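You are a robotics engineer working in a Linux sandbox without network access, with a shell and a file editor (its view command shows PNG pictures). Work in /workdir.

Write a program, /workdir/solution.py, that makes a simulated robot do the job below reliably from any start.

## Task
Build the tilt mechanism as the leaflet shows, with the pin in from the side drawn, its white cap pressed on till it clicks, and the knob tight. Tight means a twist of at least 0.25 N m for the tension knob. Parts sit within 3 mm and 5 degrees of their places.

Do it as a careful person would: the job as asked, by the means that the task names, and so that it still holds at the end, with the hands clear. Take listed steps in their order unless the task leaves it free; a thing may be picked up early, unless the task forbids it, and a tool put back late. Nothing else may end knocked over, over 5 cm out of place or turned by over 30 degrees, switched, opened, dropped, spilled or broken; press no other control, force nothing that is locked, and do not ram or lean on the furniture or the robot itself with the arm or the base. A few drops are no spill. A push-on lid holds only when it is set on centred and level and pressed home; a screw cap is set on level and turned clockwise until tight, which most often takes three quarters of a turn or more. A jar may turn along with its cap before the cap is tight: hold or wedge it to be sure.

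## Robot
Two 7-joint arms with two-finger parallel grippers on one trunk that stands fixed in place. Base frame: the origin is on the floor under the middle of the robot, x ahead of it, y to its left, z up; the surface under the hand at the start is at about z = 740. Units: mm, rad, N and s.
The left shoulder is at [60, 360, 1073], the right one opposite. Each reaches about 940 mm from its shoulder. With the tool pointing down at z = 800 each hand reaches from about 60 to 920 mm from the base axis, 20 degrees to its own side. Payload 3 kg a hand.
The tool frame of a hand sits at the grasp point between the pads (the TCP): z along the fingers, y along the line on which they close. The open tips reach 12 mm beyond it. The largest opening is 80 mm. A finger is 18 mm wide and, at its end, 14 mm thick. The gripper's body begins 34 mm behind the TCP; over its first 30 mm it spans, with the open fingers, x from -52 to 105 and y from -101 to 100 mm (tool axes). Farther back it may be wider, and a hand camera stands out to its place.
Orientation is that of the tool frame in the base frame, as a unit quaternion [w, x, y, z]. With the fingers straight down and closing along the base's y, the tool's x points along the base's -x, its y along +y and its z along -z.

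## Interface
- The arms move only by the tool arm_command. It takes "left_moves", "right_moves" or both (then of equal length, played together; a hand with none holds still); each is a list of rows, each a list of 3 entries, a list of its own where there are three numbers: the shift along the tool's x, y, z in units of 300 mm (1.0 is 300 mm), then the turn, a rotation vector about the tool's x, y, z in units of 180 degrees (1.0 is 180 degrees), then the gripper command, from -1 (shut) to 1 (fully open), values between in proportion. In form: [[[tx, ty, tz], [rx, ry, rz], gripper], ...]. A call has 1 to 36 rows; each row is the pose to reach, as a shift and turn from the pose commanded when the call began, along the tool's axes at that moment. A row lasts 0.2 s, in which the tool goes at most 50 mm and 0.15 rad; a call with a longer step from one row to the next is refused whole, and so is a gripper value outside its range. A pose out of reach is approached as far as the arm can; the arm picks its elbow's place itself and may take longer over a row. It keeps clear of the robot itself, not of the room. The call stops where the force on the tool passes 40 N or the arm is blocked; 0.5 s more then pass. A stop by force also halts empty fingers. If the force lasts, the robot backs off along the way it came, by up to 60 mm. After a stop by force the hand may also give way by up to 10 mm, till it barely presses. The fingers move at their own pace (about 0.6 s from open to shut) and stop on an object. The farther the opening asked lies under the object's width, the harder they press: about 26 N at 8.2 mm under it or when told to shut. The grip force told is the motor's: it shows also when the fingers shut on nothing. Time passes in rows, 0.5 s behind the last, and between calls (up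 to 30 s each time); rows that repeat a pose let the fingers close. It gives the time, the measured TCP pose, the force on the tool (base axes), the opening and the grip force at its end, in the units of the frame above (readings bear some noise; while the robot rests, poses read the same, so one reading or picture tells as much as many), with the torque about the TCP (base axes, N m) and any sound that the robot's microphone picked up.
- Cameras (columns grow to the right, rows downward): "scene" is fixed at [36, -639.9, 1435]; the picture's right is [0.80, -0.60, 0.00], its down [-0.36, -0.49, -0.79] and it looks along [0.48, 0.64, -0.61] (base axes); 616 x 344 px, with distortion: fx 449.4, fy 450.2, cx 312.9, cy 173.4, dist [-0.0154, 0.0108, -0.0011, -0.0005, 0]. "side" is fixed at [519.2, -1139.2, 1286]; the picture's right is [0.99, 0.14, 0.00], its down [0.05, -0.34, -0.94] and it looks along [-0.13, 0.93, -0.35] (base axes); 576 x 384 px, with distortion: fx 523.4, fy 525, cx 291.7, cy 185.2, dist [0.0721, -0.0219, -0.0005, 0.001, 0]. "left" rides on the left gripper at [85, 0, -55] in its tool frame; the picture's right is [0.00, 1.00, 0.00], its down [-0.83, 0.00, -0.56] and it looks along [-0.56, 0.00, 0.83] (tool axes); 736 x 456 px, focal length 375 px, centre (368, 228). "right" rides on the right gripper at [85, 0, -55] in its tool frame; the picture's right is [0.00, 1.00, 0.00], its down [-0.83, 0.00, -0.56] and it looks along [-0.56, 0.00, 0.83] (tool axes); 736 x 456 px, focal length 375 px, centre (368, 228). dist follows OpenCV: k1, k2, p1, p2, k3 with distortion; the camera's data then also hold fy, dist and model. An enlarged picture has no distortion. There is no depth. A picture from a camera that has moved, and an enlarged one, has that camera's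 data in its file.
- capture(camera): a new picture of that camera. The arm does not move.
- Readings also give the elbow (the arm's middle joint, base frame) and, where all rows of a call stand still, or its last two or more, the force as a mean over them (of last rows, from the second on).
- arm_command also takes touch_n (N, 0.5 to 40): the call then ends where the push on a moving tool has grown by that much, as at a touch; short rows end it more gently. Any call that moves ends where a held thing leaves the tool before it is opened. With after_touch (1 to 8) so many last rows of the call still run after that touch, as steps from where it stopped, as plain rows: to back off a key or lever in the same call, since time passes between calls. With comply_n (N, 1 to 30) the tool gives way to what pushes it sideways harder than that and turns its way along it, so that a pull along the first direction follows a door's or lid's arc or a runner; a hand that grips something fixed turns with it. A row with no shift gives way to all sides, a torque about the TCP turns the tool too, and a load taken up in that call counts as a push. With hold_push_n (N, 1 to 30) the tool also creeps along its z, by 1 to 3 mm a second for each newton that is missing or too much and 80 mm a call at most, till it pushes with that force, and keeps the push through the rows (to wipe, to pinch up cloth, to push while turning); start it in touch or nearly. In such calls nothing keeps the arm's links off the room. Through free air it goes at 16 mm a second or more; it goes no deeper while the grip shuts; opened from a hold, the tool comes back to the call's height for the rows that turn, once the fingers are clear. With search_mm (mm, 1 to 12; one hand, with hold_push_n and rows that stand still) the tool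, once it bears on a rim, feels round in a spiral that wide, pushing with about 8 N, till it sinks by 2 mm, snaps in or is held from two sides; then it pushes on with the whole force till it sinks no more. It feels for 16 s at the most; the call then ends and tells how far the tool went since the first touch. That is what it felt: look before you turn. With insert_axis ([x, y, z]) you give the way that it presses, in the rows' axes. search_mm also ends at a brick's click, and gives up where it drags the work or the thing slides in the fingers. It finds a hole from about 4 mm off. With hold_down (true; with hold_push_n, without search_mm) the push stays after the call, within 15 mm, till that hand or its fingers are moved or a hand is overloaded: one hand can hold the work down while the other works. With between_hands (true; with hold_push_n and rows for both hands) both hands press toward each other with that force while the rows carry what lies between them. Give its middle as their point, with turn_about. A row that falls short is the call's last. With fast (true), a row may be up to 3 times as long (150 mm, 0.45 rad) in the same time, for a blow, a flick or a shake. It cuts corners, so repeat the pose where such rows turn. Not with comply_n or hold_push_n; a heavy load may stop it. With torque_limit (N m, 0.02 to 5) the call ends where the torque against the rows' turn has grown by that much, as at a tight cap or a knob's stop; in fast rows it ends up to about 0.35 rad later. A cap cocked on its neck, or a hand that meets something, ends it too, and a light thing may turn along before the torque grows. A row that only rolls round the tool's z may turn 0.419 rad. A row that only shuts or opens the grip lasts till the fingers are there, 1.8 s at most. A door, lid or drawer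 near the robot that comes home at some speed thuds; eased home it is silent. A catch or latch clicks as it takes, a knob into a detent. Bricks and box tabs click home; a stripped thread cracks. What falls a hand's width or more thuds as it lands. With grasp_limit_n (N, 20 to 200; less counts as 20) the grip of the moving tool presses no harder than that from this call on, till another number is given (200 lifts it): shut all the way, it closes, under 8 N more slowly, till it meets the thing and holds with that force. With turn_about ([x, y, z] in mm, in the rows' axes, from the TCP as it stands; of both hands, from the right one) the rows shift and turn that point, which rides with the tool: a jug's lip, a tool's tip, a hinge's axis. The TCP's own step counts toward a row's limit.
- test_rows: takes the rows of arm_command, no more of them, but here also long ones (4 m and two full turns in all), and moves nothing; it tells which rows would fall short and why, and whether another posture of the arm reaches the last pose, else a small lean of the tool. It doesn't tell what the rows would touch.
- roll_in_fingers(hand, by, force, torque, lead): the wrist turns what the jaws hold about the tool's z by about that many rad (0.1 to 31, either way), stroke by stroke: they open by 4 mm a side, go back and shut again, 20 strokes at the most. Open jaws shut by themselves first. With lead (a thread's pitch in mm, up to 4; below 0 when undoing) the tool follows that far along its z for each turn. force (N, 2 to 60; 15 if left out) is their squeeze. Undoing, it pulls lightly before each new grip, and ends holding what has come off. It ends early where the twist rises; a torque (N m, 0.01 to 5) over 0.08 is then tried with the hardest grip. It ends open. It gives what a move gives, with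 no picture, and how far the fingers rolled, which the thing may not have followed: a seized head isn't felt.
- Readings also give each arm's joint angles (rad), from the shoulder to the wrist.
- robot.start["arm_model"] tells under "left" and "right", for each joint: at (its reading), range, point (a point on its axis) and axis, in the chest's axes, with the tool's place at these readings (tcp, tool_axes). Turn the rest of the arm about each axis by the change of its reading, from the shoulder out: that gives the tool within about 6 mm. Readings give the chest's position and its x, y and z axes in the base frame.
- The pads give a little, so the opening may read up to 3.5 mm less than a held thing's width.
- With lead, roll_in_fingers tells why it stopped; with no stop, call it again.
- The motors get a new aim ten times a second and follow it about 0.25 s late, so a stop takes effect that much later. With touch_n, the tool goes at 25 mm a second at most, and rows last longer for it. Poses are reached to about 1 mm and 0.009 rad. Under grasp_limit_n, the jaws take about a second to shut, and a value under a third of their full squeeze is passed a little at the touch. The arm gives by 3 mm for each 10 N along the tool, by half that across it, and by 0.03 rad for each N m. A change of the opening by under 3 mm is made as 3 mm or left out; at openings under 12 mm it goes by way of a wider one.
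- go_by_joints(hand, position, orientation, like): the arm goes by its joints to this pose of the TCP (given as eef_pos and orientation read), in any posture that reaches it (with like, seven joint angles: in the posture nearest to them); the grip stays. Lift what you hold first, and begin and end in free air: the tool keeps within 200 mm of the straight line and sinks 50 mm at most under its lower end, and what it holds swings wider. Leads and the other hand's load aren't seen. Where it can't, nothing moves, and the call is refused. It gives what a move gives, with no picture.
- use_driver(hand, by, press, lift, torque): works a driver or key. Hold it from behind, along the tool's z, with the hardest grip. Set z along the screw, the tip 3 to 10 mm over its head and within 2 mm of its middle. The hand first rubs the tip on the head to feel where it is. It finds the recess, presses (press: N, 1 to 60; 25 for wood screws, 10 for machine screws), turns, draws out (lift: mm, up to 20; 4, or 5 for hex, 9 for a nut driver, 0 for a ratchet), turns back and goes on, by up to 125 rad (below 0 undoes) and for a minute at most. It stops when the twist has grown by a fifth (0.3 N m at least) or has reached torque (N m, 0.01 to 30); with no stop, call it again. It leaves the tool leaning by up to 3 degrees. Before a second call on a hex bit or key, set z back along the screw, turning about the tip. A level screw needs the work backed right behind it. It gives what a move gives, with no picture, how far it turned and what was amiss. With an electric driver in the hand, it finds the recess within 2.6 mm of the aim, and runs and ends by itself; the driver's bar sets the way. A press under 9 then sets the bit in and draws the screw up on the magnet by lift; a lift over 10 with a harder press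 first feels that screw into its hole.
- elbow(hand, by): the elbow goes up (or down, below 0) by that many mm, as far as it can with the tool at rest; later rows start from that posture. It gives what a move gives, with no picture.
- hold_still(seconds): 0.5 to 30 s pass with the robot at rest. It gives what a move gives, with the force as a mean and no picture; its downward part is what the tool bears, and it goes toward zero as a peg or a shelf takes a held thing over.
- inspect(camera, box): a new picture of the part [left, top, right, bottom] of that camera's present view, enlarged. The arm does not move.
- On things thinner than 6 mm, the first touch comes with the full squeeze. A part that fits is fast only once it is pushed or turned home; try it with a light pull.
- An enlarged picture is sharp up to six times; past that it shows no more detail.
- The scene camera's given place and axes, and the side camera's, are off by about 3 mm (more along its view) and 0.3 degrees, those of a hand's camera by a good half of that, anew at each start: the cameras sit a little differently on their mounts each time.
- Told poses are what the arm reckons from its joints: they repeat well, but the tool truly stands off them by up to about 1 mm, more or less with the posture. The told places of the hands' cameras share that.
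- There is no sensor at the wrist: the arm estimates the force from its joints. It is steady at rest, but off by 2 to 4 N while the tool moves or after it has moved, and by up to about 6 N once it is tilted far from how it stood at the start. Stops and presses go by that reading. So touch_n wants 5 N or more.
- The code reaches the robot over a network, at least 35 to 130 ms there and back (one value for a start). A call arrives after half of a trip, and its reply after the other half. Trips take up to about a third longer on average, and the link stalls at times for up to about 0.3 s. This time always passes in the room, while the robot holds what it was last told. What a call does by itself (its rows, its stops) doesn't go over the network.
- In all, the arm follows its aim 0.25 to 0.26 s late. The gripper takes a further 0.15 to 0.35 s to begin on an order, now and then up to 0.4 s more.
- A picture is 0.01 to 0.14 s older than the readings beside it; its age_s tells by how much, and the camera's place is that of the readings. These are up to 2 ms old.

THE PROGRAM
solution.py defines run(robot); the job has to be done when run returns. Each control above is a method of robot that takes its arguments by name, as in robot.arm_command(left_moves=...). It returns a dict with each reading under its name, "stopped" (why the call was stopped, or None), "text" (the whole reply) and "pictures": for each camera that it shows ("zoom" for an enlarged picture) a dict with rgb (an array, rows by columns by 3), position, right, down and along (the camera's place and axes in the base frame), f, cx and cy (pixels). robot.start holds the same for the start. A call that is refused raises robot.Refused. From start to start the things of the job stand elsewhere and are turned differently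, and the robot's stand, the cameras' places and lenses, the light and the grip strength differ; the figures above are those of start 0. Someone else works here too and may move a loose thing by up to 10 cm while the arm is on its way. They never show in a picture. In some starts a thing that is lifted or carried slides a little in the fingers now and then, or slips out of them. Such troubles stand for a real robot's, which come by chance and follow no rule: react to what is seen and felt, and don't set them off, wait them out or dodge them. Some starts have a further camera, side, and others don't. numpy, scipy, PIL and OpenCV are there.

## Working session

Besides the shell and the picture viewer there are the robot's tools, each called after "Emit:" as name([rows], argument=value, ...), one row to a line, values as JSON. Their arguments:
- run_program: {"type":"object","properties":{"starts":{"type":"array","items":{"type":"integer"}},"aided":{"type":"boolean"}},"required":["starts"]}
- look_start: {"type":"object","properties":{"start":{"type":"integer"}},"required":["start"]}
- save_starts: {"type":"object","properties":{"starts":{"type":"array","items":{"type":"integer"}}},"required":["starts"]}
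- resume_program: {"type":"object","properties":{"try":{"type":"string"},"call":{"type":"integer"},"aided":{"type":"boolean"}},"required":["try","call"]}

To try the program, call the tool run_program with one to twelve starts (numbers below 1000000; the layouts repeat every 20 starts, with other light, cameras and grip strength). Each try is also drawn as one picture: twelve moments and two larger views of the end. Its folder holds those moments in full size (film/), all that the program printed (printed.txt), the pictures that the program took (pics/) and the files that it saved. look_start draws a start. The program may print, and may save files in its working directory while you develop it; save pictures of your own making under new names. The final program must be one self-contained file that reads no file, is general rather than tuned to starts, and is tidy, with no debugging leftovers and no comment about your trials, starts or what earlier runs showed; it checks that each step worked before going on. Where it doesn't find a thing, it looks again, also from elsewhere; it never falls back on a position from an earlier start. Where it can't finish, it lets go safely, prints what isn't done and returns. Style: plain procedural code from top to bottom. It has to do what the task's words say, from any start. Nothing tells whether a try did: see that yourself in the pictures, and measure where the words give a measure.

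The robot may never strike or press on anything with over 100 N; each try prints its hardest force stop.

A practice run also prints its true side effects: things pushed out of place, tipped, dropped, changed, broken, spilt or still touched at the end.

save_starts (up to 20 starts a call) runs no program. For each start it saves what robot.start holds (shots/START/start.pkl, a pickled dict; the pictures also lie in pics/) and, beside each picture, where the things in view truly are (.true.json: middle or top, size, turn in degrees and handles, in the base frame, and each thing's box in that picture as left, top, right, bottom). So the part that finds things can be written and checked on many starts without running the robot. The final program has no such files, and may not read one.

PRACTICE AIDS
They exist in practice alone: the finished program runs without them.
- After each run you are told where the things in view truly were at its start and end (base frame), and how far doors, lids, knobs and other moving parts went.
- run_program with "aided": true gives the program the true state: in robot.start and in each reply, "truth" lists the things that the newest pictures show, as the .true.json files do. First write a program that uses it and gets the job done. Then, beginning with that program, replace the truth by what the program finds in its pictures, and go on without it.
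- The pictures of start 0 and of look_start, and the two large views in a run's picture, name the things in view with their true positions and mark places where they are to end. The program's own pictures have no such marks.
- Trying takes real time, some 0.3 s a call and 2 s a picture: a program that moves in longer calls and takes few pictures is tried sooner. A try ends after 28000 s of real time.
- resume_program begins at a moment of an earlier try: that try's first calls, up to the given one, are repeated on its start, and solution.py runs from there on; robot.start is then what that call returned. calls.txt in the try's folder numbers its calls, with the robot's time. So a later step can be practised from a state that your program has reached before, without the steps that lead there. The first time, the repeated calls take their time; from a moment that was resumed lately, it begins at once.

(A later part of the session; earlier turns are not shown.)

```bash
cd /workdir && ls && wc -l p*.py && cat build.sh && cat p5_job.py
```

```text
__pycache__
bak
body.py
build.sh
debug.py
dev.py
ed.py
exp.py
exp_drop.py
layouts.pkl
lg.sh
lib.py
mklayouts.py
mkresume.sh
models0.py
montage.py
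off.py
p1_geom.py
p2_parts.py
p3_arm.py
p4_find.py
p5_job.py
pics
plan.py
resume.py
runs
shots
show_truth.py
solution.py
start0
t1.py
t10.py
t11.py
t12.py
t13.py
t14.py
t15.py
t16.py
t2.py
t3.py
t4.py
t5.py
t6.py
t7.py
t8.py
t9.py
  286 p1_geom.py
  132 p2_parts.py
  188 p3_arm.py
  298 p4_find.py
  594 p5_job.py
    7 plan.py
 1505 total
#!/bin/bash
cd /workdir; cat p1_geom.py p2_parts.py p3_arm.py p4_find.py p5_job.py "$@" > solution.py; python -m py_compile solution.py && python -m pyflakes solution.py 2>/dev/null; wc -l solution.py


# ---------------------------------------------------------------- planning

OVER_ALL = TABLE + MAT + BOLT_TOP + 27      # at this height an empty hand is clear of every part
JAW_ROOM = 14                               # the jaws open this much wider than a part
YAWS = np.array([0, 1, -1, 2, -2, 3, -3, 4, -4, 5, -5, 6]) * PI / 6


def obstacles(but=None):
    return np.concatenate([state.leaflet] + [cloud(CRADLES[name], T) for name, T in state.cradles.items()]
                          + [cloud(SHAPES[name], T) for name, T in scenery() if T is not but])


def clearance(T, boxes, points):
    """The distance, up to 20 mm, from boxes that are given in the frame T to the nearest of the points."""
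    p = apply(inv(T), points)
    p = p[((p > boxes[:, ::2].min(0) - 20) & (p < boxes[:, 1::2].max(0) + 20)).all(1), None]
    return length(np.maximum(np.maximum(boxes[:, ::2] - p, p - boxes[:, 1::2]), 0)).min(initial=20)


def lowest(T):
    """The height of the lowest corner of a hand at tool pose T."""
    return T[2, 3] + (hand_boxes(0, 80).reshape(-1, 3, 2) * T[2, :3, None]).min(2).sum(1).min()


def off_ground(T):
    """The tool pose, raised as far as it takes to keep the hand off the ground."""
    return shifted(T, (0, 0, max(0, ground(T) + 1.2 - lowest(T))))


def rest_pose(hand):
    return down((540, state.places["mat"][0][1, 3] + SIDE[hand] * 380, 1050))


def easiest(hand, name, poses, points):
    """The cost and the number of the tool pose that the arm reaches best, with the most room round it."""
    boxes, costs = hand_boxes(PARTS[name].width, PARTS[name].width + JAW_ROOM), []
    for T in poses:
        gap, (stretch, underside) = clearance(T, boxes, points), wrist(hand, T)
        usable = stretch < 705 and underside > TABLE + 50 and length((T - rest_pose(OTHER[hand]))[:2, 3]) > 230
        costs.append(4 * max(0, 1 - gap / 16) ** 2 + 6 * (gap < 2) + 0.15 * wrist_turn(hand, T)[1] ** 2
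                     + (stretch / 700) ** 8 + apart(tool(hand), T) / 1000 if usable else np.inf)
    for k in np.argsort(costs):
        if costs[k] < np.inf and all(posture(hand, shifted(poses[k], (0, 0, up))) is not None for up in (0, 110)):
            return costs[k], k
    return np.inf, 0


def cheapest(plans):
    return min((plan for plan in plans if plan.cost < np.inf), key=lambda plan: plan.cost, default=None)


def plan_grasp(name, places, target, grips, hands):
    """The best way to take a part from one of the places to the target (None: anywhere), or None."""
    folds, plans = PARTS[name].folds, []
    for place in places:
        points = obstacles(but=place)
        for hand in hands:
            for rank, grip in enumerate(grips):
                cost, k = easiest(hand, name, [place @ fold @ grip for fold in folds], points)
                if target is not None and cost < np.inf:
                    cost += easiest(hand, name, [target @ fold @ grip for fold in folds], points)[0]
                plans.append(SimpleNamespace(cost=cost + 0.4 * rank, hand=hand, place=place, grip=folds[k] @ grip,
                                             ready=target is not None, last_tilt=None))
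    return cheapest(plans)


def plan_righting(name, place):
    """The best way to take a part that lies tipped over so that tilting the hand turns it toward upright, or None."""
    axis, points, plans = place[:3, 0 if name in CRADLES else 2], obstacles(but=place), []
    period = 2 * PI if name in UPSIDE_DOWN else PI
    for yaw in YAWS if abs(axis[2]) > 0.95 else np.arctan2(axis[1], axis[0]) + np.array([0, PI]):
        pitch = np.arctan2(axis[:2] @ (np.cos(yaw), np.sin(yaw)), axis[2]) - PI / 2 * (name in CRADLES)
        for tilt in (-0.55, -0.4, -0.2, 0, 0.3, 0.6, 0.9):
            aimed = down(apply(place, HUBS[name]), yaw, tilt)
            grasp, wanted = off_ground(aimed), tilt - pitch + period * np.arange(-1, 3)
            left_over = np.abs(wanted - np.clip(wanted, -0.55, 1.2))
            last = np.clip(wanted[left_over.argmin()], -0.55, 1.2)
            extra = 3 * left_over.min() + 3 * max(0, last - 1) + 0.3 * abs(last) + (apart(grasp, aimed) / 10) ** 4
            plans += [SimpleNamespace(cost=easiest(hand, name, [grasp], points)[0] + extra, hand=hand, place=place,
                                      grip=inv(place) @ grasp, ready=False, last_tilt=last) for hand in SIDE]
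    return cheapest(plans)


def plan_pick(name, target, grips, hands):
    """The best way to take a part to the target, or else to take it at all."""
    places = locate(name)
    upright = [T for T in places if T[2, 2] > 0.97 or name in ("plate", "housing")]
    plan = plan_grasp(name, upright, target, grips, hands) or plan_grasp(name, upright, None, PARTS[name].grips, SIDE)
    plan = plan or name not in ("plate", "housing") and plan_righting(name, places[0])
    if not plan:
        raise Setback(f"neither hand can take the {name}")
    return plan


def free_places(name, lean):
    """Poses on the bare table beside the mat where a part that leans so has room, the nearest to the mat first."""
    mat, near = state.places["mat"][0], cKDTree(obstacles()[:, :2])
    spots = [(x, y) for x in range(-170, 71, 30) for y in range(-300, 301, 30)]
    for spot in sorted(spots, key=lambda spot: length(np.add(spot, (60, 0)))):
        for yaw in YAWS:
            T = resting(name, flat(*(mat[:2, 3] + spot), 0, yaw) @ lean @ pose(-MIDDLES[name]))
            outline = cloud(SHAPES[name], T)[::3]
            off_mat = (np.abs(apply(inv(mat), outline)[:, :2]) > (138, 118)).any(1).all()
            if off_mat and near.query(outline[:, :2])[0].min() > 25:
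                yield T


def work_place():
    """Where the plate is to stand: on the mat, bolt end away, with room round it and in both arms' reach."""
    mat, near = state.places["mat"][0], cKDTree(obstacles(but=next(iter(state.places["plate"]), None))[:, :2])
    outline = trace(SHAPES["plate"][0]["section"], 0, 6)[:, :2]
    sides = np.array([(x, y) for x in (-30, 0, 30) for y in (-90, -60, 60, 90)])

    def cost(at):
        gaps = np.array([near.query(at + points)[0].min() for points in (outline, sides)])
        far = [length(at + (BOLT_X, 0) - shoulder[:2]) - 740 for shoulder in SHOULDER.values()]
        return length(at - mat[:2, 3]) + 3 * max(0, *far) + np.maximum(0, 25 - gaps) ** 2 @ (1, 0.3)
    spots = [mat[:2, 3] + (x, y) for x in range(-66, 31, 6) for y in range(-60, 61, 6)]
    return flat(*min(spots, key=cost), TABLE + MAT)


# ---------------------------------------------------------------- carrying

def rise(hand, z):
    if tool(hand)[2, 3] < z - 3:
        go(hand, at_height(tool(hand), z), 6)


def raise_elbow(hand):
    """Bring an elbow that has drifted sideways back upright, high above the work."""
    if abs(state.reading[hand + "_joint angles"][2]) > 0.6:
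        rise(hand, 950)
        q = posture(hand, tool(hand))
        if q is not None:
            call("go_by_joints", hand=hand, position=state.reading[hand + "_eef_pos"],
                 orientation=state.reading[hand + "_orientation"], like=q.tolist())
            check_hold(hand)


def clear_height(hand, T, points):
    """The least height at which the hand passes a pose: over everything if it is empty, else low over what is there."""
    bodies, z = [(np.eye(4), hand_boxes(0, 80))], OVER_ALL
    if hand in state.held:
        held = state.held[hand]
        bodies.append((held.pose, BOUNDS[held.name].reshape(1, 6)))
        z = T[2, 3] + TABLE + 22 - min(lowest(T), cloud(SHAPES[held.name], T @ held.pose)[:, 2].min())
    while z < 1060 and min(clearance(at_height(T, z) @ at, boxes, points) for at, boxes in bodies) < 12:
        z += 6
    return z


def travel(hand, goal):
    """Go across to the goal, or to the least clear height above it, rising where something is in the way."""
    raise_elbow(hand)
    points, poses = obstacles(), [tool(hand)] + way(hand, tool(hand), goal, 22 if hand in state.held else 36)
    z = np.array([clear_height(hand, T, points) for T in poses])
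    end = at_height(goal, max(z[-1], goal[2, 3]))
    z[0], z[-1] = max(z[0], tool(hand)[2, 3]), end[2, 3]
    z = np.max([z, np.r_[z[1:], 0], np.r_[0, z[:-1]]], 0)
    z = np.minimum(np.maximum.accumulate(z), np.maximum.accumulate(z[::-1])[::-1])
    z = [np.max(z - 24 * np.abs(np.arange(len(z)) - k)) for k in range(len(z))]
    rise(hand, z[0])
    stopped = follow({hand: [at_height(T, height) for T, height in zip(poses[1:], z[1:])]})
    if stopped:
        raise Setback(f"the {hand} hand was stopped on its way: {stopped}")
    raise_elbow(hand)
    if apart(tool(hand), end) > 6:
        go(hand, end, 6, 20)


def rest(hand):
    if apart(tool(hand), rest_pose(hand)) > 10:
        travel(hand, rest_pose(hand))


def approach(hand, goal):
    """Travel to the goal with the other hand out of the way."""
    rest(OTHER[hand])
    travel(hand, goal)


def forget(name, place):
    state.places[name] = [old for old in state.places[name] if old is not place]


def hover_over(name, target, grips, hands):
    """Bring a hand over a part, and see that it is there. Tells the plan for taking it."""
    for looks_taken in range(7):
        plan = plan_pick(name, target, grips, hands)
        hand, grasp = plan.hand, plan.place @ plan.grip
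        if looks_taken and apart(tool(hand), at_height(grasp, tool(hand)[2, 3])) < 30:
            return plan
        state.jaws[hand] = 80.0
        approach(hand, grasp)
        if in_sight(camera_view(hand), apply(plan.place, MIDDLES[name]) - (0, 0, 15)):
            T, share = see(hand, name, plan.place, 2.5, spin=0.04, starts=LOOKS[name].alike, reach=5)
            forget(name, plan.place)
            state.places[name] += [settled(name, T)] * (share > SURE)
        notice(hand)
    raise Setback(f"the {name} does not stay in its place")


def pick_up(name, target, grips, hands):
    """Take a part, if possible in a grip in which it can reach the target. Tells the hand."""
    plan, part = hover_over(name, target, grips, hands), PARTS[name]
    hand = plan.hand
    set_jaws(hand, part.width + JAW_ROOM)
    creep(hand, shifted(off_ground(plan.place @ plan.grip), (0, 0, 28)))
    T, share = see(hand, name, plan.place)
    if share < SURE - 0.05 or apart(T, plan.place) > 10:
        forget(name, plan.place)
        raise Setback(f"the {name} is not under the hand")
    T = settled(name, T)
    grasp = off_ground(shifted(plan.place @ plan.grip, apply(T, HUBS[name]) - apply(plan.place, HUBS[name]))
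                       if abs(T[2, 2]) < 0.97 else T @ plan.grip)
    if name in CRADLES:
        set_jaws(hand, part.width + 4)      # the fingers pass over the lugs of a cradle, not beside them
    move({hand: grasp}, 10, touch_n=8)
    if apart(tool(hand), grasp) > 4:
        raise Setback(f"the fingers met something beside the {name}")
    set_jaws(hand, part.width + 4)
    set_jaws(hand, 0, 20)
    if not -5 < opening(hand) - part.width < 9:
        set_jaws(hand, part.width + JAW_ROOM)
        raise Setback(f"the fingers missed the {name}")
    if part.force > 20:
        set_jaws(hand, 0, part.force)
    taken = inv(tool(hand)) @ T
    lean = np.eye(4) if plan.last_tilt is None else pose(turn=six(down((0, 0, 0), 0, plan.last_tilt) @ taken)[3:])
    state.held[hand] = SimpleNamespace(name=name, pose=taken, taken=taken, source=T, ready=plan.ready, lean=lean)
    forget(name, plan.place)
    return hand


def let_go(hand):
    """Open the jaws and go straight up. Tells where the part was left."""
    held = state.held.pop(hand)
    T = tool(hand) @ held.pose
    set_jaws(hand, opening(hand) + JAW_ROOM - 2)
    go(hand, shifted(tool(hand), (0, 0, 55)), 6, 20)
    return T


def set_down(hand, place):
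    """Carry the held part to a place, lower it till it or the hand is down, and let it go."""
    held = state.held[hand]
    approach(hand, off_ground(place @ inv(held.pose)))
    seen = check_grip(hand)
    goal = off_ground(shifted(place, (0, 0, -1.5)) @ inv(held.pose))
    if seen:
        creep(hand, at_height(goal, max(tool(hand)[2, 3], goal[2, 3] + 10)), 6)
    move({hand: goal}, 5, touch_n=8)
    if seen and tool(hand)[2, 3] > goal[2, 3] + 7:
        go(hand, shifted(tool(hand), (0, 0, 60)), 6, 20)
        notice(hand)
        raise Setback(f"something is in the way of the {held.name}")
    state.places[held.name].append(resting(held.name, level(let_go(hand))))


def put_aside(hand, will_do=lambda place: True):
    """Set the held part down on a free place that will do, or else where it came from."""
    held, points = state.held[hand], obstacles()
    places = (T for T in free_places(held.name, held.lean)
              if easiest(hand, held.name, [off_ground(T @ inv(held.pose))], points)[0] < 2
              and will_do(resting(held.name, level(T))))
    set_down(hand, next(places, held.source))


def fetch(name, target, grips=None, hands=SIDE):
    """Get a part in hand for the target, if need be by way of a place from which it can be taken so."""
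    grips = grips or PARTS[name].grips
    for _ in range(5):
        hand = holder(name) or pick_up(name, target, grips, hands)
        if state.held[hand].ready:
            return hand
        put_aside(hand, lambda place: plan_grasp(name, [place], target, grips, hands))
    raise Setback(f"the {name} can't be taken so that it reaches its place")


# ---------------------------------------------------------------- the steps of the leaflet

NUDGES = [(0, 0), (0, 0), (1, 0), (-1, 0), (0, 1), (0, -1)]      # mm off the aim, try after try


def place_plate():
    """Stand the plate so that the left hand reaches the pin's side and the right hand the cap's."""
    if not holder("plate") and apart(locate("plate")[0], work_place()) < 12:
        return
    place = work_place()
    hand = fetch("plate", place)
    set_down(hand, place)
    check_plate(hand)
    if apart(plate(), place) > 20:
        raise Setback("the plate does not stand where it should")


def short_of(name, seat, by):
    """The pose of a part that has this far to go to its seat."""
    return plate() @ seat @ pose((-by, 0, 0) if name in CRADLES else (0, 0, by))


def still_to_go(name, seat, T):
    """How far a part at pose T has to go to its seat, and how far it is off the line that leads there."""
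    x, y, z = (inv(plate() @ seat) @ T)[:3, 3]
    return (-x, np.hypot(y, z)) if name in CRADLES else (z, np.hypot(x, y))


def held_short(hand, seat):
    """How far the held part has to go to its seat."""
    return still_to_go(state.held[hand].name, seat, tool(hand) @ state.held[hand].pose)[0]


def tool_short_of(hand, seat, by):
    return short_of(state.held[hand].name, seat, by) @ inv(state.held[hand].pose)


def line_up(hand, seat):
    """Bring the held part in line with its seat, a little before it meets anything. Tells the seat as it is aimed at."""
    held = state.held[hand]
    folds, back = PARTS[held.name].folds, PARTS[held.name].entry + 12
    to_go, aside = still_to_go(held.name, seat, tool(hand) @ held.pose)
    if aside < 6 and -3 < to_go < back - 3:
        go(hand, shifted(tool(hand), (short_of(held.name, seat, back) - short_of(held.name, seat, to_go))[:3, 3]), 6, 10)
    cost, k = easiest(hand, held.name, [tool_short_of(hand, seat @ fold, 0) for fold in folds], obstacles())
    seat, held.ready = seat @ folds[k], cost < np.inf
    if not held.ready:
        raise Setback(f"the {hand} hand can't bring the {held.name} to its place")
    if apart(tool(hand), tool_short_of(hand, seat, back)) > 25:
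        approach(hand, tool_short_of(hand, seat, back))
    for _ in range(3):
        check_plate(hand)
        held.ready = check_grip(hand) and (np.abs(six(held.pose @ inv(held.taken))) < (7, 7, 7, 0.2, 0.2, 0.2)).all()
        if not held.ready:
            raise Setback(f"the {held.name} has shifted in the fingers")
        if apart(tool(hand), tool_short_of(hand, seat, back)) < 10:
            break
        creep(hand, at_height(tool_short_of(hand, seat, back), tool(hand)[2, 3]), 6)
        creep(hand, tool_short_of(hand, seat, back))
    return seat


def lower_onto(hand, seat):
    """Lower the held part over its peg or the bolt, down to its seat."""
    name = state.held[hand].name
    part = PARTS[name]
    for nudge in NUDGES:
        aim = pose((*nudge, 0)) @ line_up(hand, seat)
        creep(hand, tool_short_of(hand, aim, part.entry + 3), 0.8)
        for push in (8, 16):
            move({hand: tool_short_of(hand, aim, part.drop - 1.5)}, 10, touch_n=push)
            if held_short(hand, aim) < part.drop + 2:
                return
            if held_short(hand, aim) > part.entry - 4:
                break
    raise Setback(f"the {name} does not go on")


def check_seated(hand, name, seat, last):
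    """Look whether a part that left the fingers at pose last is in its seat; if it isn't, it counts as loose again."""
    seat = seat @ flat(0, 0, 0, yaw_of(inv(plate() @ seat) @ last) * (len(PARTS[name].folds) > 1))
    state.built.append((name, seat))
    check_plate(hand)
    T, share = see(hand, name, plate() @ seat, tilt=0.03)
    if share < SURE:
        on_the_way = [inv(plate() @ seat) @ short_of(name, seat, by) for by in np.arange(0, PARTS[name].entry + 6, 6)]
        T, share = max((T, share), see(hand, name, plate() @ seat, 3, 0.1, starts=on_the_way, reach=6), key=lambda m: m[1])
    off = six(inv(plate() @ seat) @ T)
    if share < SURE - 0.1 or length(off[:3]) > 3 or length(off[3:5]) > 0.08:
        state.built.pop()
        state.places[name] += [settled(name, T)] * (share > SURE)
        raise Setback(f"the {name} is not in its seat")


def is_built(name, seat):
    """Whether a part is in its seat already; one that slipped out of the fingers there may have gone into it."""
    locate("plate")
    hand, last = state.slipped.pop(name, (None, None))
    if hand and still_to_go(name, seat, last)[1] < 15:
        check_seated(hand, name, seat, last)
    return any(kind == name and length((T - seat)[:2, 3]) < 10 for kind, T in state.built)


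def stack(name, seat):
    """Fetch a part that goes on from above, and seat it."""
    if not is_built(name, seat):
        hand = fetch(name, short_of(name, seat, PARTS[name].drop))
        lower_onto(hand, seat)
        check_seated(hand, name, seat, let_go(hand))


def slide_in(hand, seat, stages, enough):
    """Push the held pin or cap toward its seat in stages, looking after each whether the plate gave way instead,
    till it has no more than enough to go; then open the jaws. Tells where it was left."""
    held = state.held[hand]
    for sideways, up in NUDGES:
        aim = line_up(hand, seat) @ pose((0, sideways, up))
        outside = tool(hand)
        creep(hand, tool_short_of(hand, aim, PARTS[held.name].entry + 3.5), 0.8)
        try:
            for stage in stages:
                move({hand: tool_short_of(hand, aim, stage)}, 10, touch_n=9)
                check_plate(hand)
                if held_short(hand, aim) > stage + 3:
                    break
            if held_short(hand, aim) < enough:
                return let_go(hand)
        finally:
            if hand in state.held:
                go(hand, outside, 6, 10)
    raise Setback(f"the {held.name} does not slide to its place")


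def fingertips_at(name, gap):
    """The tool pose with the shut fingertips this far behind the seated pin's head or the cap."""
    return short_of(name, SEATS[name], gap + 11.2 - BOUNDS[name][0, 0]) @ down((0, 0, 6.2), 0, -0.33)


def bring_fingertips(hand, name):
    """Set the shut fingertips against the pin's head or the cap."""
    set_jaws(hand, 0, 20)
    if apart(tool(hand), fingertips_at(name, 0)) > 25:
        travel(hand, fingertips_at(name, 14))
        check_plate(hand)
        creep(hand, fingertips_at(name, 14))
        check_plate(hand)
    move({hand: fingertips_at(name, 0.3)}, 10, touch_n=8)


def insert_pin():
    """Push the pin from the left through cheeks and housing."""
    seat = SEATS["pin"]
    if not is_built("pin", seat):
        hand = fetch("pin", plate() @ seat, hands=["left"])
        last = slide_in(hand, seat, (PARTS["pin"].entry - 13, 30, 6, -0.5), 9)
        if still_to_go("pin", seat, last)[0] > 1.5:
            bring_fingertips(hand, "pin")
            go(hand, shifted(fingertips_at("pin", 5), (0, 0, 50)), 6, 20)
        check_seated(hand, "pin", seat, last)


def fit_cap():
    """Slide the cap on the pin's tip, and press head and cap together between the fingertips till it clicks."""
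    seat = SEATS["cap"]
    if not is_built("cap", seat):
        line_up(fetch("cap", plate() @ seat, hands=["right"]), seat)
        bring_fingertips("left", "pin")
        state.clicked = False
        slide_in("right", seat, (0,), PARTS["cap"].entry - 6)
        state.built.append(("cap", seat))
    bring_fingertips("left", "pin")
    bring_fingertips("right", "cap")
    inward = {hand: -SIDE[hand] * plate()[:3, 1] for hand in SIDE}
    for _ in range(14):
        squeeze = np.mean([-inward[hand] @ state.reading[hand + "_force"] for hand in SIDE])
        if state.clicked or abs(squeeze) > 33:
            break
        call("arm_command", **{hand + "_moves": [row(hand, pose(0.8 * inward[hand] @ tool(hand)[:3, :3]))] * 2
                               for hand in SIDE})
    move({hand: shifted(tool(hand), -15 * inward[hand]) for hand in SIDE}, 10)
    state.jaws.update(left=40, right=40)
    move({hand: shifted(tool(hand), (0, 0, 50)) for hand in SIDE}, 20)
    check_plate("right")
    T, share = see("right", "cap", plate() @ seat, tilt=0.03)
    if not state.clicked or share > SURE and still_to_go("cap", seat, T)[0] > 2.5:
        state.clicked, state.slipped["cap"] = False, ("right", plate() @ state.built.pop()[1])
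        raise Setback("the cap has not clicked home")


def straddle_knob(hand):
    """Put the open fingers on two opposite flats of the knob, in the middle of the wrist's range.
    Tells how far the knob has to go down its thread."""
    set_jaws(hand, 68)
    if length((tool(hand) - plate() @ SEATS["knob"])[:2, 3]) > 12:
        approach(hand, plate() @ SEATS["knob"] @ down((0, 0, 60)))
    check_plate(hand)
    last = plate() @ state.built[-1][1]
    knob, share = see(hand, "knob", last, 2, 0.02, starts=LOOKS["knob"].alike, reach=5)
    if share < SURE - 0.1:
        state.built.pop()
        state.slipped["knob"] = hand, last
        raise Setback("the knob is not seen on the bolt")
    state.built[-1] = "knob", inv(plate()) @ knob
    grasps = [level(knob) @ fold @ PARTS["knob"].grips[0] for fold in PARTS["knob"].folds]
    grasp = min(grasps, key=lambda T: abs(wrist_turn(hand, T)[1] - 0.5))
    creep(hand, grasp, 1.2)
    return (knob - plate())[2, 3] - KNOB_HOME_Z


def roll(hand, by):
    stopped = call("roll_in_fingers", hand=hand, by=by, force=20, torque=0.35, lead=THREAD_PITCH)["stopped"]
    state.jaws[hand] = min(80, opening(hand))
    state.built[-1] = "knob", inv(plate()) @ level(tool(hand) @ inv(PARTS["knob"].grips[0]))
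    return stopped


def twist(hand, samples):
    return np.mean([call("hold_still", seconds=0.5)[hand + "_torque"][2] for _ in range(samples)])


def fit_knob():
    """Set the knob on the bolt, run it down, and turn it, bearing down to keep the plate still, till it is tight."""
    if not is_built("knob", SEATS["knob"]):
        hand = state.turning_hand = fetch("knob", plate() @ SEATS["knob"], PARTS["knob"].grips[:1])
        lower_onto(hand, SEATS["knob"])
        state.built.append(("knob", inv(plate()) @ tool(hand) @ state.held.pop(hand).pose))
        roll(hand, 2 * PI)
    hand = state.turning_hand
    for _ in range(8):
        to_turn = straddle_knob(hand) / THREAD_PITCH * 2 * PI
        if roll(hand, float(np.clip(to_turn + 3, 3, 16))) and to_turn < 14:
            break
    for _ in range(6):
        if straddle_knob(hand) > 2:
            raise Setback("the knob has not run down the bolt")
        unloaded = twist(hand, 4)
        set_jaws(hand, PARTS["knob"].width + 4)
        set_jaws(hand, 0, 20)
        set_jaws(hand, 0)
        for _ in range(9):
            call("arm_command", hold_push_n=22,
                 **{hand + "_moves": [row(hand, flat(0, 0, 0, a)) for a in (0, 0, 0.05, 0.1, 0.15, 0.15)]})
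            if twist(hand, 4) - unloaded > 0.45 and twist(hand, 12) - unloaded > 0.55:
                set_jaws(hand, 68)
                return rise(hand, OVER_ALL + 56)
    raise Setback("the knob does not get tight")


# ---------------------------------------------------------------- the job

def clear_hands():
    """After a setback, lift both hands off the work, and open those that are empty."""
    for hand in SIDE:
        try:
            if hand not in state.held and opening(hand) > 3:
                set_jaws(hand, max(opening(hand) + 4, state.jaws[hand]))
            rise(hand, clear_height(hand, tool(hand), obstacles()))
            if hand not in state.held:
                set_jaws(hand, 80)
        except Setback as why:
            print(why)


def attempt(what, step, *arguments):
    """Do a step, again after each setback. Tells whether it worked."""
    for _ in range(8):
        try:
            step(*arguments)
            return True
        except Setback as why:
            print(f"{what}: {why}")
            clear_hands()
    return False


def leave():
    """Put down what is still held, and take the hands away."""
    for hand in list(state.held):
        put_aside(hand)
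    for hand in SIDE:
        rest(hand) if state.places["mat"] else rise(hand, 1050)


def begin(robot):
    vars(state).update(
        robot=robot, reading=robot.start, jaws={hand: 80.0 for hand in SIDE}, clicked=False, turning_hand="right",
        cameras={hand: SimpleNamespace(share=-1) for hand in SIDE}, grey={}, white=np.zeros(CELLS), mat_score=0,
        places={name: [] for name in LOOKS}, cradles={}, leaflet=np.zeros((0, 3)), held={}, slipped={}, built=[])
    state.aim = {hand: tool(hand) for hand in SIDE}
    for hand in SIDE:
        calibrate(hand)


STEPS = [("finding the parts", survey, 3),
         ("placing the plate", place_plate),
         ("the first rubber stop", stack, "stop", SEATS["stops"][0]),
         ("the second rubber stop", stack, "stop", SEATS["stops"][1]),
         ("the housing", stack, "housing", SEATS["housing"]),
         ("the pin", insert_pin),
         ("the cap", fit_cap),
         ("the cup", stack, "cup", SEATS["cup"]),
         ("the spring", stack, "spring", SEATS["spring"]),
         ("the cover", stack, "cover", SEATS["cover"]),
         ("the knob", fit_knob)]


def run(robot):
    begin(robot)
    steps = list(STEPS)
    while steps and attempt(*steps[0]):
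        steps.pop(0)
    attempt("leaving", leave)
    print("Not done: " + ", ".join(step[0] for step in steps) if steps else "The tilt mechanism is built.")
```

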